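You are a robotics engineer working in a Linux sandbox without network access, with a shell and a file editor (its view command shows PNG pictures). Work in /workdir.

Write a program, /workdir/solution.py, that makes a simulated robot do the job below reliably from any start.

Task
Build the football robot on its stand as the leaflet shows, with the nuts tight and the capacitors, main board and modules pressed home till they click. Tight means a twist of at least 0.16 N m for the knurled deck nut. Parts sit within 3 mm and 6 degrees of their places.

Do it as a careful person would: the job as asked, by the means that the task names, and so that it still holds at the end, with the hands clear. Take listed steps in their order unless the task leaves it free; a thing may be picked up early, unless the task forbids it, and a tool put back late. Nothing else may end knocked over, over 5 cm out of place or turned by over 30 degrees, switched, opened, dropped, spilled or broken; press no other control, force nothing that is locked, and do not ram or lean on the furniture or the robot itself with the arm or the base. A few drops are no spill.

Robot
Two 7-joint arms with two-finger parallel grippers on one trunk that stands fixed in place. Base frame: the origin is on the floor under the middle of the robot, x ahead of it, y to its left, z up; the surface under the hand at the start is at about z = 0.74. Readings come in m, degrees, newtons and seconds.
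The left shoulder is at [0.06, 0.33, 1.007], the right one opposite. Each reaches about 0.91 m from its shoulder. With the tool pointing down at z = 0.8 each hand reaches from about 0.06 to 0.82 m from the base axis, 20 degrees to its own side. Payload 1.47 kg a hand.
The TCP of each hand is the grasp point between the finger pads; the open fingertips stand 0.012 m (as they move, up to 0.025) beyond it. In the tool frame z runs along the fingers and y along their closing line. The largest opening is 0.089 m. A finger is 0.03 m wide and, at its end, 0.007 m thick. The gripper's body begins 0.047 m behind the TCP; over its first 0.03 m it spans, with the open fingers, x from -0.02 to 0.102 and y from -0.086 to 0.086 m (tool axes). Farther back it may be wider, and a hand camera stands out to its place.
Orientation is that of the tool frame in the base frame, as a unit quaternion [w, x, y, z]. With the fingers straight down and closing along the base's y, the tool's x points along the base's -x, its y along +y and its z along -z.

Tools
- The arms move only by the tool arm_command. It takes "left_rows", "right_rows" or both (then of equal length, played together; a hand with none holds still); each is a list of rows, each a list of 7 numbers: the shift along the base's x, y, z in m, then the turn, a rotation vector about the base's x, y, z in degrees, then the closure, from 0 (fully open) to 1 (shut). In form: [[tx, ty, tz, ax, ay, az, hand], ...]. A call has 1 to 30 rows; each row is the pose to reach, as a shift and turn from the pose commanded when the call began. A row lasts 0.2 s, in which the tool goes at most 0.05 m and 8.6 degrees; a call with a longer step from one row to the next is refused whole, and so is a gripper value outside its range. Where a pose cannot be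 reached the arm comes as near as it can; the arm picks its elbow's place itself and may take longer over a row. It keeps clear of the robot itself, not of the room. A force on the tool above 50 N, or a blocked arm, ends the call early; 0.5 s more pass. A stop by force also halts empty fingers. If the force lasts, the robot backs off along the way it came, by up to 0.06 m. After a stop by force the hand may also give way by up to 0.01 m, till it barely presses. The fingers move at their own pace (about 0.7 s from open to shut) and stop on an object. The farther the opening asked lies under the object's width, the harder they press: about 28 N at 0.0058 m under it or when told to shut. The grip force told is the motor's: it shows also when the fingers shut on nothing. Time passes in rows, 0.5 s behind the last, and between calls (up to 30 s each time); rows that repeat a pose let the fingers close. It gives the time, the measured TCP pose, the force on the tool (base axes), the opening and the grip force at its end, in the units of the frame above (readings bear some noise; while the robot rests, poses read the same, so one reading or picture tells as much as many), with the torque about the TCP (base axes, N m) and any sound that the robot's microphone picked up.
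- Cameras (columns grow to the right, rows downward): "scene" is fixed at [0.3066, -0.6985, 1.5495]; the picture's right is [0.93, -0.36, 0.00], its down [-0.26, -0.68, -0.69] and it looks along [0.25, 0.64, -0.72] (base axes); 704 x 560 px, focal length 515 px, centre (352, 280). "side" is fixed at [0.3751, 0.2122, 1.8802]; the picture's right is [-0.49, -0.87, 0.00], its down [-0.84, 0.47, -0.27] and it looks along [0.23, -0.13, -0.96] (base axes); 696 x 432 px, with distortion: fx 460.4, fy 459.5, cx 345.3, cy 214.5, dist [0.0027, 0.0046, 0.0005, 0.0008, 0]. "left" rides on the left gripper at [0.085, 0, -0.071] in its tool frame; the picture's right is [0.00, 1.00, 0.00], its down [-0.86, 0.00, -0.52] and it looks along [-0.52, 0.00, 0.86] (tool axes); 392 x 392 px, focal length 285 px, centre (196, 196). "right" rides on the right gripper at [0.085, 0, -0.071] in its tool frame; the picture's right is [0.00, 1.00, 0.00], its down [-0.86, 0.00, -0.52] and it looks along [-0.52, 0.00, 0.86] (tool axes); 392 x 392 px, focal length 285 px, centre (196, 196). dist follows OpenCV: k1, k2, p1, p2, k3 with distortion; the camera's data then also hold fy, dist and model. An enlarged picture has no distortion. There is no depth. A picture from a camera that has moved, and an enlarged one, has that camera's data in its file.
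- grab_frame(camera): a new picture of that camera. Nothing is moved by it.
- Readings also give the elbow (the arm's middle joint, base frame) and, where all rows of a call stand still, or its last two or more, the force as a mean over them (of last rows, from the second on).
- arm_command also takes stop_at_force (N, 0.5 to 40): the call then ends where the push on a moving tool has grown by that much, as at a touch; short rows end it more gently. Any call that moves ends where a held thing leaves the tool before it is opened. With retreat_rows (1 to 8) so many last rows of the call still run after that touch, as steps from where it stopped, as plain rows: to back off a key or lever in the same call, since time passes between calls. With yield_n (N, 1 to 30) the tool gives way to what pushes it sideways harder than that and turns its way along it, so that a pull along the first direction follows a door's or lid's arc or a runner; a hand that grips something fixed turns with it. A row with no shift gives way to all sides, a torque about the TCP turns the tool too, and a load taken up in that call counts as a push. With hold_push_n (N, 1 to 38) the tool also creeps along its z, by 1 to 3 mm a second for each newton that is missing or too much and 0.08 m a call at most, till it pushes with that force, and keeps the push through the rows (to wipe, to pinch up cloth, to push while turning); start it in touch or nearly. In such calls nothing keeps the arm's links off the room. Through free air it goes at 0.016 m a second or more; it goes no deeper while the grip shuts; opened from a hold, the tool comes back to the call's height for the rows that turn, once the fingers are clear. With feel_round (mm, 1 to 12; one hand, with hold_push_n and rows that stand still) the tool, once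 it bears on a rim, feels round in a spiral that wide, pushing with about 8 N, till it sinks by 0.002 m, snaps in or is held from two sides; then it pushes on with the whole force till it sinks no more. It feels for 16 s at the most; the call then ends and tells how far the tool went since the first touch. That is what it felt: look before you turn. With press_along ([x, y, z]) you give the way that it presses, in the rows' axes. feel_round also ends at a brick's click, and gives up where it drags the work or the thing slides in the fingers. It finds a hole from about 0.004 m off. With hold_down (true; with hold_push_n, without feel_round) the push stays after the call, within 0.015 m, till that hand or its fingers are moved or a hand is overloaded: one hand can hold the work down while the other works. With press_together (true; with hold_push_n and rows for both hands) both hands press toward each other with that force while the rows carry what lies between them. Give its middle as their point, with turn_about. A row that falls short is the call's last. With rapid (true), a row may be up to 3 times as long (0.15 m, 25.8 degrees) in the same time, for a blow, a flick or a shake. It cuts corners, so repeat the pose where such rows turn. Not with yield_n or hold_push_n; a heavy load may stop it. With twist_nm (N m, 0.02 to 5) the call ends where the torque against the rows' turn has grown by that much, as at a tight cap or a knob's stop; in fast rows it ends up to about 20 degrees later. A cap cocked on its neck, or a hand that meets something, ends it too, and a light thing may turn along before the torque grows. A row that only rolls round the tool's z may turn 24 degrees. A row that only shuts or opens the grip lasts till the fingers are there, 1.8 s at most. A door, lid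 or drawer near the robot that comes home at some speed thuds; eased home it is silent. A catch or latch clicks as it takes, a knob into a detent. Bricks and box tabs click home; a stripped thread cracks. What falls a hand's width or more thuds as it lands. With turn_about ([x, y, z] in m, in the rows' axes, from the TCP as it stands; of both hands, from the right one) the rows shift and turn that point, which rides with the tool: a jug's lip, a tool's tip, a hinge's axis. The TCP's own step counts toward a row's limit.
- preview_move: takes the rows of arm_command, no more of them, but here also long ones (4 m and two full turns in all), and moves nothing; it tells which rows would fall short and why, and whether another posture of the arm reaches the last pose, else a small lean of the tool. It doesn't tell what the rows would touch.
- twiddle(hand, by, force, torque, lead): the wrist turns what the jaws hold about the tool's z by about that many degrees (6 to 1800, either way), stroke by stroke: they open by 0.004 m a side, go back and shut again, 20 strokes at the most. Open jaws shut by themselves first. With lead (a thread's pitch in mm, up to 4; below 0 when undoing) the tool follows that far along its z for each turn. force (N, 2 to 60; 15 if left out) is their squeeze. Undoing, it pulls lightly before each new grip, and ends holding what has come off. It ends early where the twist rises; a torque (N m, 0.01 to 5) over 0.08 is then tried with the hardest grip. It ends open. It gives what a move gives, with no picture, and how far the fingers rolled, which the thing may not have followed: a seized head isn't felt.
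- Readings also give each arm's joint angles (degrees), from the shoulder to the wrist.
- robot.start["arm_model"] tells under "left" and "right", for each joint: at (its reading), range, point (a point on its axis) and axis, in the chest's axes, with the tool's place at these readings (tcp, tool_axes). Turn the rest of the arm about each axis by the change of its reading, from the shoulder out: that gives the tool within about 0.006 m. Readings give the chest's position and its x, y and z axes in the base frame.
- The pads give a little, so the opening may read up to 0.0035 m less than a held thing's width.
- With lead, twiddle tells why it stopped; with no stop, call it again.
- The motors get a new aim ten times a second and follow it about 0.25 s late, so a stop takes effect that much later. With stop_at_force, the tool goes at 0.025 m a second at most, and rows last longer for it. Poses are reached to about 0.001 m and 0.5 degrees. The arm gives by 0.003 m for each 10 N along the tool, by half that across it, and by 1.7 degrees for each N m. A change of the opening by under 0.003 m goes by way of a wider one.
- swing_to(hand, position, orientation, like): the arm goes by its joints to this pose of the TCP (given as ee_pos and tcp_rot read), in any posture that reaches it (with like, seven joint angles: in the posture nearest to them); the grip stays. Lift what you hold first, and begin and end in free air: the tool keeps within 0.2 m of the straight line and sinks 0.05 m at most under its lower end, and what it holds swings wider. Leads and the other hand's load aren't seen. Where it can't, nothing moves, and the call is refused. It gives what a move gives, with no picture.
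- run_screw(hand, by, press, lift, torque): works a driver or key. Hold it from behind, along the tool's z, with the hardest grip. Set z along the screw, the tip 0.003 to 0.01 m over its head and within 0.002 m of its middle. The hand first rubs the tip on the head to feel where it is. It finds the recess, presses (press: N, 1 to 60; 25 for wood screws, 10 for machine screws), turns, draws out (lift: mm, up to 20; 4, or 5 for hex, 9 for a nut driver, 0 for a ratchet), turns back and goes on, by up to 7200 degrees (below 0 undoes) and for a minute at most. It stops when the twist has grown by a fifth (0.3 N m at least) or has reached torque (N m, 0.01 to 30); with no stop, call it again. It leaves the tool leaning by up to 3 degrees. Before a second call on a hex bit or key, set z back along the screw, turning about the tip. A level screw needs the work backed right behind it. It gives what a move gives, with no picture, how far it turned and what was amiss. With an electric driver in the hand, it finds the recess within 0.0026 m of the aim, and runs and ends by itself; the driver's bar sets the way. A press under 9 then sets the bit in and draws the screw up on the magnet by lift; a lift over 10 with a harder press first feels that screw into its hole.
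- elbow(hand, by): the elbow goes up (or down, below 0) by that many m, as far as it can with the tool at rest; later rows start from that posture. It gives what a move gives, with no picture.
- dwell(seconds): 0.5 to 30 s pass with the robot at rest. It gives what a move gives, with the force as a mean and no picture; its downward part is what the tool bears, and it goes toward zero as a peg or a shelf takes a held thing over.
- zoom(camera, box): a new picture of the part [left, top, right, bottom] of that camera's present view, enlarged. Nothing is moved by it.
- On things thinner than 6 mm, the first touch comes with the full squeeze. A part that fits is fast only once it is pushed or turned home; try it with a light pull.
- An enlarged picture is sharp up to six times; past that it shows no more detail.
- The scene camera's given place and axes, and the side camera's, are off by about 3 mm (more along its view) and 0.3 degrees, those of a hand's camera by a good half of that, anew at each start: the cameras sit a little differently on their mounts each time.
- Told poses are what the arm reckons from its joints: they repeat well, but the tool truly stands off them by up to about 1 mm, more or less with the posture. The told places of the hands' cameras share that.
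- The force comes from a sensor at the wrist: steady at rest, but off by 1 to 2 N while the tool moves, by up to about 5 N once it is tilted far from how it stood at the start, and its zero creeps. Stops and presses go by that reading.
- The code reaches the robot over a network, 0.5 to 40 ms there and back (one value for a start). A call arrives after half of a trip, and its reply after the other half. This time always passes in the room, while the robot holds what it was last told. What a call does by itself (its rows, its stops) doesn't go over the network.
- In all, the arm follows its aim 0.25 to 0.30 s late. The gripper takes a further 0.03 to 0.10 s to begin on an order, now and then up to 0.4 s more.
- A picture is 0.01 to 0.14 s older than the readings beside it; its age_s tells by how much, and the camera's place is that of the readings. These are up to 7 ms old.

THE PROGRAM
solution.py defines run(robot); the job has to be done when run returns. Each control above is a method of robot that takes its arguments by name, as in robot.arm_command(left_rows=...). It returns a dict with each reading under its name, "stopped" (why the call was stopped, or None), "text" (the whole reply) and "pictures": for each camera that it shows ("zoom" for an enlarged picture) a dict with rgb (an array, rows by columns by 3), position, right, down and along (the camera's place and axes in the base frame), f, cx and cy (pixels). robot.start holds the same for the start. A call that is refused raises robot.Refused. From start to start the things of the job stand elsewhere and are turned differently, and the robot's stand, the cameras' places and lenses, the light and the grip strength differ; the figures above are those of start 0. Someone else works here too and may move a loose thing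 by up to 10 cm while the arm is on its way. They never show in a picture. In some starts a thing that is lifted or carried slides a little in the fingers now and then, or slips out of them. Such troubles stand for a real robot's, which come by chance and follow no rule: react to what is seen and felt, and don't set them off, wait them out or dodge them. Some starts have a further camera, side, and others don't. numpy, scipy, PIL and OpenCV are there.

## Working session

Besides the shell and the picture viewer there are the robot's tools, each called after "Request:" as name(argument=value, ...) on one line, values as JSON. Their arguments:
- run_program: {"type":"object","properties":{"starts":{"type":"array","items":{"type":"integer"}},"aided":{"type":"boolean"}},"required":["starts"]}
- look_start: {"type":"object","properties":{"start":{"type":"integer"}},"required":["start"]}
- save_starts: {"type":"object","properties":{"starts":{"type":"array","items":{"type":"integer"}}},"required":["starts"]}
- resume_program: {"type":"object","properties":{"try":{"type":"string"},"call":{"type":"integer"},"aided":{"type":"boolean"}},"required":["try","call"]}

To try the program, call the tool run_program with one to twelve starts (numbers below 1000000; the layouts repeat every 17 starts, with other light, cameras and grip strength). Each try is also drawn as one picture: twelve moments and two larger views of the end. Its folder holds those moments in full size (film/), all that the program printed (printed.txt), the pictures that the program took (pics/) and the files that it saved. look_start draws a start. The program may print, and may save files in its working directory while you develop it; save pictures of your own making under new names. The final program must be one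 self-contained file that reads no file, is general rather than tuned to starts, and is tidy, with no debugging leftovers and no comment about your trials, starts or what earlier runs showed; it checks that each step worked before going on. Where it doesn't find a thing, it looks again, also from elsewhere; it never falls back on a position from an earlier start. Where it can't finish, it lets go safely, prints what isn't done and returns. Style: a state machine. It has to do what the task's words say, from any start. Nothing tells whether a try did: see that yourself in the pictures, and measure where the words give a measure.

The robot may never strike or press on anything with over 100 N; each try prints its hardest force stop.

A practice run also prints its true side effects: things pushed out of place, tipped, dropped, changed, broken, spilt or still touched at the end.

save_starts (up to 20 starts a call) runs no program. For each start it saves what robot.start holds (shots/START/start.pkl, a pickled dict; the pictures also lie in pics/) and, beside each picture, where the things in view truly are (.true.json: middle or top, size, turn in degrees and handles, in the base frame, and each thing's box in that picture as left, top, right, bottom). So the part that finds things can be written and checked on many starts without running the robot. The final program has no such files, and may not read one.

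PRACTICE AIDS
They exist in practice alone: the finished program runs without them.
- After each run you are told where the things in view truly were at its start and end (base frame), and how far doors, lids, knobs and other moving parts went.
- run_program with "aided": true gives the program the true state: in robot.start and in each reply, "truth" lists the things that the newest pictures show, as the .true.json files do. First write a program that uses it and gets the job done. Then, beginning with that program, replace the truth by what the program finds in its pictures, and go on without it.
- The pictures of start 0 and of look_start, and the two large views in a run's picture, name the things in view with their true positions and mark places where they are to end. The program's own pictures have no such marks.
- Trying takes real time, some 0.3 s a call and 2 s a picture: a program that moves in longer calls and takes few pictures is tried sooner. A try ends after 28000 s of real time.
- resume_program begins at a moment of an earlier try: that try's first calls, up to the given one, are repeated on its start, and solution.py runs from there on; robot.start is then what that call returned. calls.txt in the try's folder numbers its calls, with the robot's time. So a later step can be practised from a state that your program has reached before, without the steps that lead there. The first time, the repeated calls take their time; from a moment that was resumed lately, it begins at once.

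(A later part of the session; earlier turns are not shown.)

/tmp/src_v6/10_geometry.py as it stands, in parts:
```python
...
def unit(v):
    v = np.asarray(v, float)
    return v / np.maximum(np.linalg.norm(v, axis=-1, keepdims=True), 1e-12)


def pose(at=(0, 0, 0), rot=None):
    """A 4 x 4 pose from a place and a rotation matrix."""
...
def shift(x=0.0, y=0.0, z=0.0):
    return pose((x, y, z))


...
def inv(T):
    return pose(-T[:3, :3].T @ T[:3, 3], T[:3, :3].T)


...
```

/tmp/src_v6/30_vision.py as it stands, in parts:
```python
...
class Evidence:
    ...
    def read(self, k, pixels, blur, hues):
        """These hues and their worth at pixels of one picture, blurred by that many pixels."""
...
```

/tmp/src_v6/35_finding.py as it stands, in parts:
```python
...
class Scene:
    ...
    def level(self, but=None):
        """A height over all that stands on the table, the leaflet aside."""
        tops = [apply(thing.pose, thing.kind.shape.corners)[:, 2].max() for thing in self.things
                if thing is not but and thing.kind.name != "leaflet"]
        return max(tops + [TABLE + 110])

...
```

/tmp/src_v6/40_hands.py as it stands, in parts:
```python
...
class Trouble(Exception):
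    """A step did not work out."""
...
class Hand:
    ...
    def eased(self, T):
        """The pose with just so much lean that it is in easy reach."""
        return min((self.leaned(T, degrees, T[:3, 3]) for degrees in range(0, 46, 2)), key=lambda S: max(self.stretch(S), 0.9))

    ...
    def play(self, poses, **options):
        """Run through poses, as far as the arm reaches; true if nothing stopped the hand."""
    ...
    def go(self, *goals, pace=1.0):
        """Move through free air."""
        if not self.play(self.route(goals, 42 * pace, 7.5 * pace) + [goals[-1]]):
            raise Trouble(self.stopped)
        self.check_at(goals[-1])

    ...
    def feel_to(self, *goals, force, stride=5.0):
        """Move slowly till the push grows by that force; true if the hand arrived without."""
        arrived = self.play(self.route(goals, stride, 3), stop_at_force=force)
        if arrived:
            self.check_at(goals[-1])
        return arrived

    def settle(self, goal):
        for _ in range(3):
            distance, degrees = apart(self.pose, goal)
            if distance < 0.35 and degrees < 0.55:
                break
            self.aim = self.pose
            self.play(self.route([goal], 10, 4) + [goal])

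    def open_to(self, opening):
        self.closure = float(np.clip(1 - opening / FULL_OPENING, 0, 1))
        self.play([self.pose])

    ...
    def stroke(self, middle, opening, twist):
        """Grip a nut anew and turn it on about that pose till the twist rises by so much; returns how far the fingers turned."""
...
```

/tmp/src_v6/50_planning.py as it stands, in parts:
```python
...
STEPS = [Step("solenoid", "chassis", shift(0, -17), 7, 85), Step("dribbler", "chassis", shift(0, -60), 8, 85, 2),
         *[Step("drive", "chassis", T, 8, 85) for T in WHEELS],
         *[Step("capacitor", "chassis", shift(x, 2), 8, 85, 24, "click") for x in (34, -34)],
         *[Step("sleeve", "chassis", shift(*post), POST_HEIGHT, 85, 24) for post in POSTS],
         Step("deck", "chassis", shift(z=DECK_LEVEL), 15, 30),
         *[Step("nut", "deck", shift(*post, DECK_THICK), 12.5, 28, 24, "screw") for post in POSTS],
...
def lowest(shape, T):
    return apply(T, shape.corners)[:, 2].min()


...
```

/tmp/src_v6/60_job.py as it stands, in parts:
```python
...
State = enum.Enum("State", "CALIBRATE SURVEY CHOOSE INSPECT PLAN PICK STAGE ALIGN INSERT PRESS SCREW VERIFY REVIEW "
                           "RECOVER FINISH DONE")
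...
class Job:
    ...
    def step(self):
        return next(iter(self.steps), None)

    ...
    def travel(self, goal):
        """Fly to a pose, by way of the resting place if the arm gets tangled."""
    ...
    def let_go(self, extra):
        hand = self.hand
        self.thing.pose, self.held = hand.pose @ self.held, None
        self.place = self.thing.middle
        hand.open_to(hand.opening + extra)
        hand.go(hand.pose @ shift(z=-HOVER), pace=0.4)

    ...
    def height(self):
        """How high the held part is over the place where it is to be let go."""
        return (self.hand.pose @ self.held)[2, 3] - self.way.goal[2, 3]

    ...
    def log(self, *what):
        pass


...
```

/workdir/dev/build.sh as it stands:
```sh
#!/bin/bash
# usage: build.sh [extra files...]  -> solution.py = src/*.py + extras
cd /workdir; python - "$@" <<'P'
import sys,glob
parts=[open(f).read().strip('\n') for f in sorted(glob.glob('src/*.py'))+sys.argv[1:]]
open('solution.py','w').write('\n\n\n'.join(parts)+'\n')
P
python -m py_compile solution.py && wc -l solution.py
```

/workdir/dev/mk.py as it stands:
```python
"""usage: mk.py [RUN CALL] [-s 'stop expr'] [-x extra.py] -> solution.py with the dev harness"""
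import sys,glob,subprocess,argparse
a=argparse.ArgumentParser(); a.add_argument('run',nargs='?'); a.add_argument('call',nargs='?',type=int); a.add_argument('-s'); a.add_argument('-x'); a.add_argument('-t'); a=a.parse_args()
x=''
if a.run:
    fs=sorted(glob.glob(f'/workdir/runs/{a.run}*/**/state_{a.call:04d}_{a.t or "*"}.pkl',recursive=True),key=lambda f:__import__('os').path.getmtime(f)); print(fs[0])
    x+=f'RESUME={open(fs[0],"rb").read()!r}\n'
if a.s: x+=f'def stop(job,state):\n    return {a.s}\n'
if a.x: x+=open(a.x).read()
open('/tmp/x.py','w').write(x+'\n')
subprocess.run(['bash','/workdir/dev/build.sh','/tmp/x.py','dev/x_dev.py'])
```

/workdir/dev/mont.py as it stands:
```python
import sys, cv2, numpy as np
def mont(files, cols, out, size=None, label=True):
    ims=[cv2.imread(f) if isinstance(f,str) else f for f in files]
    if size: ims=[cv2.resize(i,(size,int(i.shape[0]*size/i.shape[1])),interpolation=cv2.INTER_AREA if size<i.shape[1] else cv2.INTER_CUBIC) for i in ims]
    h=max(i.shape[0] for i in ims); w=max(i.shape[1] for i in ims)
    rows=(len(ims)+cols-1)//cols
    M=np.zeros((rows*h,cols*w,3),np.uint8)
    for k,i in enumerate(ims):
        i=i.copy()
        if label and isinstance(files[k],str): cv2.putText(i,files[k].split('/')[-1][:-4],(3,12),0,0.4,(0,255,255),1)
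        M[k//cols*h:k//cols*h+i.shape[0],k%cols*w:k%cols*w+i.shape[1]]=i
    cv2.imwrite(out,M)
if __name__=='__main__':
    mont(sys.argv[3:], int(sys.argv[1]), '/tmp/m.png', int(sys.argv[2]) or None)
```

```bash
cd /workdir; cat > dev/x_faults.py <<'EOF'
FAULT={}
def stop(job,state):
    n=FAULT['spy'].n
    if FAULT.get('step') is not job.step: FAULT['step'],FAULT['n0']=job.step,n
    return n-FAULT['n0']>300 and job.held is None
def before(job,state,spy):
    import os,random
    rnd=random.Random(os.urandom(8)); FAULT['spy']=spy
    drops=set(rnd.sample(range(12),1)+rnd.sample(range(12,19),2))
    weak={rnd.choice([6,7,15,15,16,17])}; broke={rnd.choice([12,13,14])}
    job.log('FAULTS',str([(k,STEPS[k].name) for k in sorted(drops)]),'weak',str(weak),'broke',str(broke))
    align,insert,screw=job.align,job.insert,job.screw
    def f_align():
        k=STEPS.index(job.step)
        if k not in drops: return align()
        drops.discard(k); hand=job.hand; goal=job.way.goal; shape=job.thing.kind.shape
        d=(hand.pose-goal)[:3,3]*[1,1,0]; d=unit(d)*rnd.uniform(0,100)
        if rnd.random()<0.2:
            job.travel(shift(z=job.step.rise)@goal@inv(job.held)); T=shift(rnd.uniform(-3,3),rnd.uniform(-3,3),job.step.entry+8)@goal; hand.feel_to(T@inv(job.held),force=8)
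        else:
            T=pose(d+job.step.rise*Z)@goal; T=shift(z=max(job.scene.level(job.thing)+18-lowest(shape,T),0))@T
            job.travel(hand.eased(T@inv(job.held)))
        job.log('DROP',job.step.name,(T-goal)[:3,3])
        hand.open_to(hand.opening+14); hand.play([hand.pose]*3)
        hand.go(hand.pose@shift(z=-40),pace=0.4); hand.open_to(0); hand.aim=hand.pose
        job.held=shift(z=40)@job.held
        raise Trouble('injected drop')
    def f_insert():
        k=STEPS.index(job.step)
        if k not in weak: return insert()
        weak.discard(k); hand,step=job.hand,job.step; home=job.way.goal@inv(job.held)
        hand.settle(shift(z=step.entry+4)@home); hand.heard.clear()
        hand.feel_to(shift(z=4.5)@home,force=2,stride=0.7); job.log('WEAK',job.height(),hand.heard)
        job.fast=False; job.let_go(5); return State.PRESS
    def f_screw():
        k=STEPS.index(job.step)
        if k not in broke: return screw()
        broke.discard(k); hand=job.hand; stroke=hand.stroke; left=[rnd.randint(0,12)]
        def f_stroke(*a):
            left[0]-=1
            if left[0]<0: raise Trouble('injected break')
            return stroke(*a)
        hand.stroke=f_stroke
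        try: return screw()
        finally: del hand.stroke
    job.align,job.insert,job.screw=f_align,f_insert,f_screw
EOF
python dev/mk.py -x dev/x_faults.py; python - <<'EOF'
exec(open('/workdir/dev/data.py').read())
print([(k,s.name) for k,s in enumerate(STEPS)])
EOF
```

```text
2233 solution.py
[(0, 'solenoid'), (1, 'dribbler'), (2, 'drive'), (3, 'drive'), (4, 'drive'), (5, 'drive'), (6, 'capacitor'), (7, 'capacitor'), (8, 'sleeve'), (9, 'sleeve'), (10, 'sleeve'), (11, 'deck'), (12, 'nut'), (13, 'nut'), (14, 'nut'), (15, 'board'), (16, 'gyro'), (17, 'radio'), (18, 'battery')]
```

Request:
run_program(starts=[39,40,43,44,45,46,47,49], aided=true)

```text
start 39: the program ran to its end; ended at 2514 s after 1177 calls; force stops 0; side effects: none; picture: runs/027_start39/film.png
truly, at the start (base frame, m): drive unit middle [0.462, 0.369, 0.759], turned -96.0 degrees; drive unit middle [0.362, 0.21, 0.759], turned -62.0 degrees; drive unit middle [0.398, 0.151, 0.776], turned -180.0 degrees; drive unit middle [0.342, 0.039, 0.763], turned 150.0 degrees; kicker solenoid middle [0.365, -0.115, 0.754], turned -82.0 degrees; dribbler head middle [0.373, -0.524, 0.767], turned 60.0 degrees; spacer sleeve middle [0.605, -0.26, 0.778], turned -87.0 degrees; spacer sleeve middle [0.608, -0.315, 0.778], turned -87.0 degrees; spacer sleeve middle [0.61, -0.37, 0.778], turned -87.0 degrees; deck plate middle [0.626, 0.153, 0.747], turned -91.0 degrees; battery pack middle [0.622, -0.583, 0.795], turned -6.0 degrees; kicker capacitor middle [0.449, -0.433, 0.765], turned -130.0 degrees; kicker capacitor middle [0.414, -0.34, 0.765], turned 178.0 degrees; knurled deck nut middle [0.492, -0.483, 0.747], turned -20.0 degrees; knurled deck nut middle [0.522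, -0.302, 0.747], turned 142.0 degrees; knurled deck nut middle [0.428, -0.389, 0.747], turned -91.0 degrees
truly, at the end (base frame, m): drive unit middle [0.501, -0.043, 0.792], turned 121.0 degrees; drive unit middle [0.5, -0.157, 0.792], turned -122.0 degrees; drive unit middle [0.583, -0.147, 0.792], turned -45.0 degrees; drive unit middle [0.582, -0.055, 0.792], turned 44.0 degrees; kicker solenoid middle [0.507, -0.1, 0.782], turned -91.0 degrees; dribbler head middle [0.475, -0.099, 0.795], turned 90.0 degrees; spacer sleeve middle [0.56, -0.1, 0.797], turned 147.0 degrees; spacer sleeve middle [0.544, -0.177, 0.797], turned -105.0 degrees; spacer sleeve middle [0.546, -0.025, 0.797], turned -143.0 degrees; deck plate middle [0.543, -0.101, 0.833], turned -91.0 degrees; battery pack middle [0.604, -0.102, 0.823], turned -91.0 degrees; kicker capacitor middle [0.537, -0.067, 0.793], turned -116.0 degrees; kicker capacitor middle [0.537, -0.135, 0.793], turned -103.0 degrees; knurled deck nut middle [0.546, -0.025, 0.836], turned -115.0 degrees; knurled deck nut middle [0.56, -0.101, 0.836], turned 175.0 degrees; knurled deck nut middle [0.544, -0.177, 0.836], turned -147.0 degrees
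align: injected drop
pick: the sleeve has slipped out
align: injected drop
screw: injected break
align: stopped in row 10 (right hand): the held thing left the tool; the commanded pose is now the measured one
calls 1177 real 3081 {'arm_command': 2290, 'grab_frame': 2, 'zoom': 217, 'elbow': 10} cpu 288 left 0

start 40: the program ran to its end; ended at 933 s after 386 calls; force stops 0; side effects: none; picture: runs/027_start40/film.png
truly, at the start (base frame, m): drive unit middle [0.449, 0.668, 0.759], turned 109.0 degrees; drive unit middle [0.334, 0.464, 0.759], turned 100.0 degrees; drive unit middle [0.354, 0.177, 0.759], turned 127.0 degrees; drive unit middle [0.304, 0.22, 0.759], turned -113.0 degrees; kicker solenoid middle [0.454, -0.154, 0.754], turned -78.0 degrees; dribbler head middle [0.475, -0.237, 0.767], turned 127.0 degrees; spacer sleeve middle [0.613, -0.126, 0.778], turned -89.0 degrees; spacer sleeve middle [0.614, -0.181, 0.778], turned -89.0 degrees; spacer sleeve middle [0.615, -0.236, 0.778], turned -89.0 degrees; deck plate middle [0.591, 0.306, 0.747], turned -67.0 degrees; battery pack middle [0.782, -0.196, 0.795], turned -176.0 degrees; kicker capacitor middle [0.411, -0.262, 0.765], turned -166.0 degrees; kicker capacitor middle [0.346, -0.099, 0.765], turned 91.0 degrees; knurled deck nut middle [0.632, -0.425, 0.747], turned 87.0 degrees; knurled deck nut middle [0.42, -0.317, 0.747], turned 51.0 degrees; knurled deck nut middle [0.688, -0.318, 0.747], turned 66.0 degrees
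truly, at the end (base frame, m): drive unit middle [0.449, 0.668, 0.759], turned 109.0 degrees; drive unit middle [0.334, 0.464, 0.759], turned 100.0 degrees; drive unit middle [0.354, 0.177, 0.759], turned 127.0 degrees; drive unit middle [0.304, 0.22, 0.759], turned -113.0 degrees; kicker solenoid middle [0.507, 0.049, 0.782], turned -89.0 degrees; dribbler head middle [0.482, -0.175, 0.767], turned 179.0 degrees; spacer sleeve middle [0.613, -0.126, 0.778], turned -89.0 degrees; spacer sleeve middle [0.614, -0.181, 0.778], turned -89.0 degrees; spacer sleeve middle [0.615, -0.236, 0.778], turned -89.0 degrees; deck plate middle [0.591, 0.306, 0.747], turned -67.0 degrees; battery pack middle [0.782, -0.196, 0.795], turned -176.0 degrees; kicker capacitor middle [0.411, -0.262, 0.765], turned -166.0 degrees; kicker capacitor middle [0.346, -0.099, 0.765], turned 91.0 degrees; knurled deck nut middle [0.632, -0.425, 0.747], turned 87.0 degrees; knurled deck nut middle [0.42, -0.317, 0.747], turned 51.0 degrees; knurled deck nut middle [0.688, -0.318, 0.747], turned 66.0 degrees
pick: the fingers met something on their way to the dribbler
pick: it found no way there; nothing moved
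calls 386 real 1279 {'arm_command': 696, 'grab_frame': 2, 'zoom': 82, 'elbow': 1, 'swing_to': 3} cpu 223 left 18

start 43: the program ran to its end; ended at 3354 s after 1448 calls; force stops 0; side effects: none; picture: runs/027_start43/film.png
truly, at the start (base frame, m): drive unit middle [0.619, 0.476, 0.759], turned -87.0 degrees; drive unit middle [0.431, 0.649, 0.759], turned -173.0 degrees; drive unit middle [0.423, 0.35, 0.759], turned -109.0 degrees; drive unit middle [0.472, 0.127, 0.759], turned 62.0 degrees; kicker solenoid middle [0.556, -0.096, 0.754], turned 97.0 degrees; dribbler head middle [0.583, -0.4, 0.767], turned 6.0 degrees; spacer sleeve middle [0.783, -0.074, 0.778], turned -85.0 degrees; spacer sleeve middle [0.788, -0.129, 0.778], turned -85.0 degrees; spacer sleeve middle [0.793, -0.184, 0.778], turned -85.0 degrees; deck plate middle [0.72, 0.298, 0.747], turned -84.0 degrees; battery pack middle [0.631, -0.144, 0.795], turned -25.0 degrees; kicker capacitor middle [0.486, -0.281, 0.765], turned -37.0 degrees; kicker capacitor middle [0.546, -0.186, 0.765], turned 173.0 degrees; knurled deck nut middle [0.634, -0.31, 0.747], turned 67.0 degrees; knurled deck nut middle [0.485, -0.153, 0.747], turned -178.0 degrees; knurled deck nut middle [0.69, -0.242, 0.747], turned -172.0 degrees
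truly, at the end (base frame, m): drive unit middle [0.601, 0.044, 0.792], turned -122.0 degrees; drive unit middle [0.602, 0.158, 0.792], turned 121.0 degrees; drive unit middle [0.684, 0.146, 0.792], turned 44.0 degrees; drive unit middle [0.683, 0.054, 0.792], turned -45.0 degrees; kicker solenoid middle [0.608, 0.101, 0.782], turned -91.0 degrees; dribbler head middle [0.576, 0.101, 0.795], turned -90.0 degrees; spacer sleeve middle [0.66, 0.1, 0.797], turned 126.0 degrees; spacer sleeve middle [0.645, 0.025, 0.797], turned -86.0 degrees; spacer sleeve middle [0.646, 0.176, 0.797], turned -135.0 degrees; deck plate middle [0.644, 0.1, 0.833], turned -90.0 degrees; battery pack middle [0.703, 0.1, 0.823], turned -91.0 degrees; kicker capacitor middle [0.637, 0.135, 0.793], turned 124.0 degrees; kicker capacitor middle [0.637, 0.067, 0.793], turned 165.0 degrees; knurled deck nut middle [0.646, 0.177, 0.836], turned -81.0 degrees; knurled deck nut middle [0.66, 0.1, 0.836], turned -167.0 degrees; knurled deck nut middle [0.644, 0.025, 0.836], turned 19.0 degrees
align: injected drop
pick: the drive has slipped out
stage: stopped in row 2 (right hand): the held thing left the tool; the commanded pose is now the measured one
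align: stopped in row 9 (left hand): the held thing left the tool; the commanded pose is now the measured one
align: injected drop
align: stopped in row 17 (right hand): the held thing left the tool; the commanded pose is now the measured one
align: injected drop
screw: injected break
calls 1448 real 3706 {'arm_command': 2824, 'grab_frame': 2, 'zoom': 263, 'swing_to': 7, 'elbow': 12} cpu 365 left 0

start 44: the program ran to its end; ended at 1728 s after 785 calls; force stops 0; side effects: none; picture: runs/027_start44/film.png
truly, at the start (base frame, m): drive unit middle [0.412, 0.349, 0.759], turned -14.0 degrees; drive unit middle [0.603, 0.519, 0.759], turned 88.0 degrees; drive unit middle [0.449, 0.238, 0.776], turned 177.0 degrees; drive unit middle [0.418, -0.087, 0.759], turned -24.0 degrees; kicker solenoid middle [0.475, -0.216, 0.754], turned -109.0 degrees; dribbler head middle [0.473, -0.527, 0.767], turned -110.0 degrees; spacer sleeve middle [0.712, -0.254, 0.778], turned -91.0 degrees; spacer sleeve middle [0.71, -0.309, 0.778], turned -91.0 degrees; spacer sleeve middle [0.709, -0.364, 0.778], turned -91.0 degrees; deck plate middle [0.616, 0.17, 0.747], turned -87.0 degrees; battery pack middle [0.635, -0.449, 0.795], turned 123.0 degrees; kicker capacitor middle [0.59, -0.398, 0.765], turned 53.0 degrees; kicker capacitor middle [0.466, -0.093, 0.751], turned 4.0 degrees; knurled deck nut middle [0.504, -0.362, 0.747], turned -63.0 degrees; knurled deck nut middle [0.456, -0.137, 0.747], turned 48.0 degrees; knurled deck nut middle [0.744, -0.177, 0.747], turned -44.0 degrees
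truly, at the end (base frame, m): drive unit middle [0.552, -0.107, 0.792], turned -121.0 degrees; drive unit middle [0.552, 0.007, 0.792], turned 121.0 degrees; drive unit middle [0.634, -0.096, 0.792], turned -45.0 degrees; drive unit middle [0.633, -0.003, 0.792], turned 44.0 degrees; kicker solenoid middle [0.558, -0.05, 0.782], turned -90.0 degrees; dribbler head middle [0.526, -0.05, 0.795], turned -90.0 degrees; spacer sleeve middle [0.61, -0.051, 0.797], turned 66.0 degrees; spacer sleeve middle [0.596, -0.125, 0.797], turned 112.0 degrees; spacer sleeve middle [0.622, -0.045, 0.778], turned 41.0 degrees; deck plate middle [0.616, 0.17, 0.747], turned -87.0 degrees; battery pack middle [0.635, -0.449, 0.795], turned 123.0 degrees; kicker capacitor middle [0.588, -0.084, 0.793], turned 79.0 degrees; kicker capacitor middle [0.587, -0.016, 0.793], turned 175.0 degrees; knurled deck nut middle [0.504, -0.362, 0.747], turned -63.0 degrees; knurled deck nut middle [0.456, -0.137, 0.747], turned 48.0 degrees; knurled deck nut middle [0.744, -0.177, 0.747], turned -44.0 degrees
pick: the fingers closed to 0 mm on the solenoid
align: injected drop
not done: fit the sleeve
not done: fit the deck
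not done: screw the nut tight
not done: screw the nut tight
not done: screw the nut tight
not done: press the board home
not done: press the gyro home
not done: press the radio home
not done: fit the battery
calls 785 real 2026 {'arm_command': 1256, 'grab_frame': 2, 'zoom': 180, 'elbow': 12, 'swing_to': 3} cpu 305 left 9

start 45: the program ran to its end; ended at 1095 s after 413 calls; force stops 0; side effects: none; picture: runs/027_start45/film.png
truly, at the start (base frame, m): drive unit middle [0.363, 0.466, 0.759], turned -165.0 degrees; drive unit middle [0.383, 0.156, 0.767], turned -180.0 degrees; drive unit middle [0.656, 0.429, 0.759], turned -3.0 degrees; drive unit middle [0.407, -0.185, 0.759], turned 134.0 degrees; kicker solenoid middle [0.555, -0.188, 0.754], turned 55.0 degrees; dribbler head middle [0.446, -0.409, 0.767], turned 104.0 degrees; spacer sleeve middle [0.64, -0.23, 0.778], turned -90.0 degrees; spacer sleeve middle [0.64, -0.285, 0.778], turned -90.0 degrees; spacer sleeve middle [0.64, -0.34, 0.778], turned -90.0 degrees; deck plate middle [0.601, 0.176, 0.747], turned 22.0 degrees; battery pack middle [0.788, -0.245, 0.795], turned -62.0 degrees; kicker capacitor middle [0.37, -0.159, 0.765], turned -56.0 degrees; kicker capacitor middle [0.446, -0.337, 0.765], turned -15.0 degrees; knurled deck nut middle [0.416, 0.035, 0.747], turned 153.0 degrees; knurled deck nut middle [0.757, -0.388, 0.747], turned 87.0 degrees; knurled deck nut middle [0.825, -0.465, 0.747], turned -28.0 degrees
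truly, at the end (base frame, m): drive unit middle [0.363, 0.466, 0.759], turned -165.0 degrees; drive unit middle [0.561, -0.077, 0.799], turned -32.0 degrees; drive unit middle [0.656, 0.429, 0.759], turned -3.0 degrees; drive unit middle [0.499, -0.45, 0.768], turned -101.0 degrees; kicker solenoid middle [0.508, -0.05, 0.782], turned -89.0 degrees; dribbler head middle [0.476, -0.05, 0.795], turned -89.0 degrees; spacer sleeve middle [0.64, -0.23, 0.778], turned -90.0 degrees; spacer sleeve middle [0.64, -0.285, 0.778], turned -90.0 degrees; spacer sleeve middle [0.64, -0.34, 0.778], turned -90.0 degrees; deck plate middle [0.601, 0.176, 0.747], turned 22.0 degrees; battery pack middle [0.788, -0.245, 0.795], turned -62.0 degrees; kicker capacitor middle [0.37, -0.159, 0.765], turned -56.0 degrees; kicker capacitor middle [0.446, -0.337, 0.765], turned -15.0 degrees; knurled deck nut middle [0.416, 0.035, 0.747], turned 153.0 degrees; knurled deck nut middle [0.757, -0.388, 0.747], turned 87.0 degrees; knurled deck nut middle [0.825, -0.465, 0.747], turned -28.0 degrees
align: injected drop
pick: the fingers met something on their way to the drive
pick: the fingers closed to 0 mm on the drive
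calls 413 real 1535 {'arm_command': 866, 'grab_frame': 2, 'zoom': 88, 'elbow': 4, 'swing_to': 5} cpu 299 left 17

start 46: the program ran to its end; ended at 2413 s after 1138 calls; force stops 0; side effects: none; picture: runs/027_start46/film.png
truly, at the start (base frame, m): drive unit middle [0.479, 0.343, 0.759], turned -177.0 degrees; drive unit middle [0.42, 0.513, 0.759], turned 157.0 degrees; drive unit middle [0.366, 0.158, 0.759], turned 47.0 degrees; drive unit middle [0.407, -0.031, 0.759], turned -76.0 degrees; kicker solenoid middle [0.412, -0.272, 0.754], turned -153.0 degrees; dribbler head middle [0.406, -0.372, 0.767], turned -138.0 degrees; spacer sleeve middle [0.556, -0.268, 0.778], turned -89.0 degrees; spacer sleeve middle [0.557, -0.323, 0.778], turned -89.0 degrees; spacer sleeve middle [0.558, -0.378, 0.778], turned -89.0 degrees; deck plate middle [0.609, 0.171, 0.747], turned -1.0 degrees; battery pack middle [0.695, -0.438, 0.795], turned 99.0 degrees; kicker capacitor middle [0.51, -0.167, 0.765], turned -173.0 degrees; kicker capacitor middle [0.764, -0.249, 0.765], turned 59.0 degrees; knurled deck nut middle [0.39, -0.122, 0.747], turned 80.0 degrees; knurled deck nut middle [0.404, -0.18, 0.747], turned -118.0 degrees; knurled deck nut middle [0.602, -0.182, 0.747], turned 106.0 degrees
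truly, at the end (base frame, m): drive unit middle [0.499, -0.107, 0.792], turned -123.0 degrees; drive unit middle [0.504, 0.008, 0.792], turned 119.0 degrees; drive unit middle [0.585, -0.006, 0.792], turned 42.0 degrees; drive unit middle [0.582, -0.098, 0.792], turned -46.0 degrees; kicker solenoid middle [0.508, -0.049, 0.782], turned -92.0 degrees; dribbler head middle [0.476, -0.049, 0.795], turned -92.0 degrees; spacer sleeve middle [0.56, -0.051, 0.797], turned -109.0 degrees; spacer sleeve middle [0.543, -0.127, 0.797], turned -57.0 degrees; deck plate middle [0.544, -0.051, 0.833], turned -92.0 degrees; battery pack middle [0.604, -0.054, 0.823], turned -92.0 degrees; kicker capacitor middle [0.536, -0.084, 0.793], turned 91.0 degrees; kicker capacitor middle [0.539, -0.017, 0.793], turned -66.0 degrees; knurled deck nut middle [0.543, -0.127, 0.836], turned 16.0 degrees; knurled deck nut middle [0.548, 0.025, 0.836], turned -175.0 degrees; knurled deck nut middle [0.56, -0.051, 0.836], turned 99.0 degrees; main board middle [0.508, -0.05, 0.844], turned -92.0 degrees
align: injected drop
screw: injected break
align: injected drop
align: injected drop
calls 1138 real 2875 {'arm_command': 2104, 'grab_frame': 2, 'zoom': 207, 'elbow': 6, 'swing_to': 2} cpu 282 left 0

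start 47: the program ran to its end; ended at 2541 s after 1181 calls; force stops 0; side effects: none; picture: runs/027_start47/film.png
truly, at the start (base frame, m): drive unit middle [0.522, 0.362, 0.76], turned -91.0 degrees; drive unit middle [0.379, 0.245, 0.759], turned 91.0 degrees; drive unit middle [0.407, 0.352, 0.776], turned -178.0 degrees; drive unit middle [0.335, 0.423, 0.759], turned 86.0 degrees; kicker solenoid middle [0.409, 0.117, 0.754], turned 25.0 degrees; dribbler head middle [0.575, -0.406, 0.767], turned -7.0 degrees; spacer sleeve middle [0.632, -0.11, 0.778], turned -92.0 degrees; spacer sleeve middle [0.631, -0.165, 0.778], turned -92.0 degrees; spacer sleeve middle [0.629, -0.22, 0.778], turned -92.0 degrees; deck plate middle [0.564, 0.273, 0.747], turned -91.0 degrees; battery pack middle [0.497, -0.157, 0.795], turned -104.0 degrees; kicker capacitor middle [0.761, -0.185, 0.765], turned 167.0 degrees; kicker capacitor middle [0.348, -0.198, 0.765], turned -120.0 degrees; knurled deck nut middle [0.403, 0.045, 0.747], turned -79.0 degrees; knurled deck nut middle [0.546, -0.215, 0.747], turned -31.0 degrees; knurled deck nut middle [0.456, -0.092, 0.747], turned 48.0 degrees
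truly, at the end (base frame, m): drive unit middle [0.499, -0.006, 0.792], turned -122.0 degrees; drive unit middle [0.584, 0.095, 0.792], turned 43.0 degrees; drive unit middle [0.582, 0.003, 0.792], turned -45.0 degrees; drive unit middle [0.502, 0.107, 0.792], turned 120.0 degrees; kicker solenoid middle [0.508, 0.05, 0.782], turned -91.0 degrees; dribbler head middle [0.475, 0.051, 0.795], turned 89.0 degrees; spacer sleeve middle [0.56, 0.05, 0.797], turned 65.0 degrees; spacer sleeve middle [0.544, -0.026, 0.797], turned -143.0 degrees; spacer sleeve middle [0.546, 0.125, 0.797], turned 154.0 degrees; deck plate middle [0.544, 0.049, 0.833], turned -91.0 degrees; battery pack middle [0.603, 0.048, 0.823], turned -91.0 degrees; kicker capacitor middle [0.537, 0.084, 0.793], turned -162.0 degrees; kicker capacitor middle [0.536, 0.016, 0.793], turned -156.0 degrees; knurled deck nut middle [0.56, 0.05, 0.836], turned -95.0 degrees; knurled deck nut middle [0.546, 0.126, 0.836], turned -73.0 degrees; knurled deck nut middle [0.544, -0.026, 0.836], turned 137.0 degrees
pick: the drive has slipped out
align: injected drop
screw: injected break
align: injected drop
align: injected drop
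calls 1181 real 3186 {'arm_command': 2322, 'grab_frame': 2, 'zoom': 219, 'swing_to': 9, 'elbow': 7} cpu 349 left 0

start 49: the program ran to its end; ended at 2485 s after 1166 calls; force stops 0; side effects: none; picture: runs/027_start49/film.png
truly, at the start (base frame, m): drive unit middle [0.377, 0.287, 0.766], turned -180.0 degrees; drive unit middle [0.588, 0.328, 0.768], turned 103.0 degrees; drive unit middle [0.397, 0.151, 0.776], turned 180.0 degrees; drive unit middle [0.403, -0.085, 0.759], turned -35.0 degrees; kicker solenoid middle [0.52, -0.308, 0.754], turned 164.0 degrees; dribbler head middle [0.449, -0.302, 0.767], turned 61.0 degrees; spacer sleeve middle [0.622, -0.308, 0.778], turned -90.0 degrees; spacer sleeve middle [0.622, -0.363, 0.778], turned -90.0 degrees; spacer sleeve middle [0.622, -0.418, 0.778], turned -90.0 degrees; deck plate middle [0.605, 0.12, 0.747], turned 97.0 degrees; battery pack middle [0.531, -0.497, 0.795], turned 3.0 degrees; kicker capacitor middle [0.666, -0.117, 0.765], turned -176.0 degrees; kicker capacitor middle [0.356, -0.483, 0.765], turned 62.0 degrees; knurled deck nut middle [0.37, -0.319, 0.747], turned 100.0 degrees; knurled deck nut middle [0.372, -0.403, 0.747], turned -149.0 degrees; knurled deck nut middle [0.72, -0.333, 0.747], turned 158.0 degrees
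truly, at the end (base frame, m): drive unit middle [0.499, -0.156, 0.792], turned -122.0 degrees; drive unit middle [0.582, -0.147, 0.792], turned -45.0 degrees; drive unit middle [0.584, -0.055, 0.792], turned 43.0 degrees; kicker solenoid middle [0.507, -0.099, 0.782], turned -91.0 degrees; dribbler head middle [0.474, -0.098, 0.795], turned 89.0 degrees; spacer sleeve middle [0.56, -0.101, 0.797], turned -134.0 degrees; spacer sleeve middle [0.544, -0.176, 0.797], turned 49.0 degrees; spacer sleeve middle [0.547, -0.024, 0.797], turned -71.0 degrees; deck plate middle [0.544, -0.101, 0.833], turned -91.0 degrees; battery pack middle [0.604, -0.102, 0.823], turned -91.0 degrees; kicker capacitor middle [0.536, -0.134, 0.793], turned 129.0 degrees; kicker capacitor middle [0.537, -0.066, 0.793], turned 80.0 degrees; knurled deck nut middle [0.543, -0.176, 0.836], turned -70.0 degrees; knurled deck nut middle [0.546, -0.024, 0.836], turned 158.0 degrees; knurled deck nut middle [0.56, -0.101, 0.836], turned -61.0 degrees; main board middle [0.507, -0.1, 0.845], turned -91.0 degrees
pick: the fingers closed to 63 mm on the drive
pick: the capacitor has slipped out
align: injected drop
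screw: injected break
align: injected drop
align: injected drop
calls 1166 real 3089 {'arm_command': 2290, 'grab_frame': 2, 'zoom': 216, 'elbow': 3} cpu 292 left 0
```

```bash
cd /workdir; cut -c1-220 runs/027_start40/log.txt | grep -v CHOOSE | head -90
```

```text
     0 FAULTS [(11, 'deck'), (12, 'nut'), (18, 'battery')] weak {16} broke {12}
0 CALIBRATE solenoid t0 r0 tangle 53 38
    [array([-3.1 , -1.23,  2.31]), array([ 0.92,  0.39, -1.62])]
4 SURVEY solenoid t3 r2 tangle 53 38
    chassis 1.51 leaflet 1.34 rack 1.44 rail 1.36 board 1.68 dribbler 1.73 solenoid 1.62 deck 1.63 sleeve 1.68 sleeve 1.68 sleeve 1.59 gyro 1.85 radio 1.80 drive 1.61 drive 1.57 capacitor 1.69 capacitor 1.60 nut 1.75 nut
42 REVIEW solenoid t427 r55 tangle 39 23
     51 chassis 0.56 [ 0.43 -0.62  0.35 -0.03 -0.    0.01]
    chassis [535.32  49.9  768.  ] -90.00252073176625
51 INSPECT solenoid t467 r111 tangle 40 18
    [ 453. -153.  754.] merit 1.45 borne 0.48 [truth-est [ 0.6 -0.8 -0.3] tilt 0/0 yaw -78.0/-77]
58 PLAN solenoid t492 r136 tangle 42 26
    right w26 lean 0>0 tilt 0>0 open 42 final True goal [518.  50. 768.]
58 PICK solenoid t492 r136 tangle 42 26
     61 hover 0.59 [truth-est [ 1.2 -0.9 -0.4] tilt 0/0 yaw -78.0/-78]
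     66 grip 26.00 26 [-0.42  0.14  0.08]
     68 held 0.52 [-0.2  -0.05 -0.55  0.01 -0.01 -0.06] 0.52 [ 1.11 -0.05 -0.77  0.01  1.6  -0.16] 26.00
68 ALIGN solenoid t509 r156 tangle 42 33
     70 held 0.51 [ 0.01 -0.09 -0.01  0.02 -0.08 -0.08] 0.53 [ 1.18 -0.03 -0.07 -0.01  1.4  -0.01] 26.00
     73 held 0.38 [ 0.68  0.12  0.16 -0.04  1.02  0.1 ] 0.38 [ 1.07  0.08 -0.02 -0.03  1.49  0.04] 26.00
     74 chassis 0.51 [-0.97  1.44  0.13  0.03 -0.02  0.15]
74 INSERT solenoid t521 r164 tangle 42 43
     77 over 11.22 [ 0.02 -0.07 11.22  0.21 -0.37 -0.34]
     78 down 6.22 [-0.38  0.33  6.22 -0.02 -0.14 -0.34] [-0.4  0.2 -1.3] True [] [ 217. -191. 1218.]
     79 felt 0.72 [-2.48 -0.97  0.72 -0.01 -0.49  0.81] [-0.03 -0.32  6.07] the right tool went since the first touch: [-0.0026, -0.0019, 0.0001]
81 VERIFY solenoid t553 r191 tangle 42 42
     82 sits solenoid 0.47 [ 0.23 -0.88  0.73 -0.17 -3.7   0.77]
82 INSPECT dribbler t554 r191 tangle 42 42
    [ 475. -236.  768.] merit 1.78 borne 0.78 [truth-est [-0.2 -0.6 -0.6] tilt 0/0 yaw 127.0/-52]
88 PLAN dribbler t572 r207 tangle 42 27
    right w76 lean 0>0 tilt 0>0 open 89 final False goal [ 482. -175.  740.]
88 PICK dribbler t575 r207 tangle 42 27
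     91 hover 0.63 [truth-est [-0.1 -0.3 -0.7] tilt 0/0 yaw 127.0/-52]
     92 trouble the fingers met something on their way to the dribbler
92 RECOVER dribbler t587 r222 tangle 42 17
94 INSPECT dribbler t588 r225 tangle 42 17
    [ 475. -234.  768.] merit 1.67 borne 0.72 [truth-est [-1.  -0.7 -0.8] tilt 0/0 yaw 127.0/-53]
101 PLAN dribbler t606 r243 tangle 42 14
    right w16 lean 0>0 tilt 0>0 open 32 final False goal [ 482. -175.  740.]
101 PICK dribbler t609 r243 tangle 42 14
     104 hover 0.72 [truth-est [-0.9 -0.9 -0.8] tilt 0/0 yaw 127.0/-52]
     109 grip 16.00 16 [-0.22  0.16  0.52]
     111 held 0.78 [-0.14 -0.04 -0.13  0.06  0.25 -0.19] 0.80 [-0.05 -0.05 -0.35  0.08  0.27 -0.19] 16.00
111 STAGE dribbler t626 r265 tangle 42 11
     113 held 0.80 [-0.02  0.01  0.03  0.01  0.03  0.06] 0.80 [ 0.07  0.01 -0.17  0.02  0.02  0.05] 16.00
     114 staged [0.  0.2 0.6] 1.17
116 INSPECT dribbler t638 r277 tangle 42 15
    [ 482. -176.  768.] merit 1.75 borne 0.78 [truth-est [-0.3 -0.5 -0.7] tilt 0/0 yaw 180.0/-0]
123 PLAN dribbler t655 r297 tangle 42 16
    right w16 lean 0>0 tilt 0>0 open 32 final False goal [ 482. -175.  740.]
123 PICK dribbler t657 r297 tangle 42 16
     126 hover 0.76 [truth-est [-0.1 -0.9 -0.7] tilt 0/0 yaw 180.0/-0]
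     128 grip 16.00 16 [-0.01  0.24  0.07]
     130 held 0.78 [-0.02  0.09 -0.1  -0.09  0.23  0.  ] 0.80 [ 0.16  0.11 -0.6  -0.1   0.23 -0.01] 16.00
130 STAGE dribbler t671 r317 tangle 42 11
     132 held 0.78 [ 0.03  0.03  0.01 -0.03  0.06 -0.01] 0.80 [ 0.19  0.04 -0.48 -0.03 -0.01 -0.01] 16.00
     133 staged [0.1 0.2 0.2] 0.61
135 INSPECT dribbler t680 r326 tangle 42 11
    [ 483. -175.  768.] merit 1.75 borne 0.73 [truth-est [ 0.  -0.3 -0.7] tilt 0/0 yaw -180.0/0]
142 PLAN dribbler t701 r344 tangle 42 24
    right w16 lean 0>0 tilt 0>0 open 32 final False goal [ 482. -175.  740.]
142 PICK dribbler t706 r344 tangle 42 24
     146 hover 0.74 [truth-est [-0.1 -0.4 -0.7] tilt 0/0 yaw -180.0/0]
     151 grip 16.00 16 [0.23 0.24 0.01]
     153 held 0.78 [-0.41 -0.05 -0.19  0.07  0.01 -0.  ] 0.80 [-0.26 -0.05 -0.62  0.09  0.07 -0.01] 16.00
153 STAGE dribbler t725 r369 tangle 42 18
     155 held 0.77 [ 0.04 -0.01  0.01  0.02  0.13  0.  ] 0.79 [ 0.2  -0.01 -0.46  0.03  0.07 -0.  ] 16.00
     156 staged [-0.3  0.3  0.3] 0.79
158 INSPECT dribbler t736 r379 tangle 42 22
    [ 483. -176.  768.] merit 1.75 borne 0.74 [truth-est [-0.8 -0.4 -0.6] tilt 0/0 yaw 180.0/-0]
165 PLAN dribbler t754 r396 tangle 42 17
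    right w16 lean 0>0 tilt 0>0 open 32 final False goal [ 482. -175.  740.]
165 PICK dribbler t758 r396 tangle 42 17
     169 hover 0.75 [truth-est [-0.5 -0.6 -0.6] tilt 0/0 yaw 180.0/-0]
     172 grip 16.00 16 [-0.11  0.42  0.24]
     174 held 0.80 [-0.35  0.03 -0.23 -0.03  0.07 -0.13] 0.81 [-0.18  0.03 -0.69 -0.03  0.13 -0.12] 16.00
174 STAGE dribbler t778 r422 tangle 42 35
     176 held 0.78 [ 0.08  0.04  0.01 -0.03  0.16  0.04] 0.80 [ 0.24  0.05 -0.5  -0.03  0.1   0.03] 16.00
     177 staged [-0.2  0.8  1. ] 0.86
179 INSPECT dribbler t791 r431 tangle 42 34
    [ 482. -175.  767.] merit 1.64 borne 0.73 [truth-est [-0.5 -0.7 -0.4] tilt 0/0 yaw 180.0/-0]
186 PLAN dribbler t814 r452 tangle 42 31
    right w16 lean 0>0 tilt 0>0 open 32 final False goal [ 482. -175.  740.]
186 PICK dribbler t816 r452 tangle 42 31
     189 hover 0.74 [truth-est [-0.2 -0.9 -0.4] tilt 0/0 yaw 180.0/-0]
     192 grip 16.00 16 [0.08 0.03 0.3 ]
     194 held 0.77 [-0.2  -0.09 -0.13  0.12  0.12 -0.01] 0.79 [ 0.01 -0.1  -0.81  0.16  0.07 -0.01] 16.00
194 STAGE dribbler t835 r475 tangle 42 34
     196 held 0.76 [ 0.02 -0.03  0.    0.04  0.09  0.01] 0.79 [ 0.21 -0.03 -0.66  0.06 -0.02  0.01] 16.00
     197 staged [-0.3  0.2  1. ] 0.65
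199 INSPECT dribbler t848 r485 tangle 42 32
```

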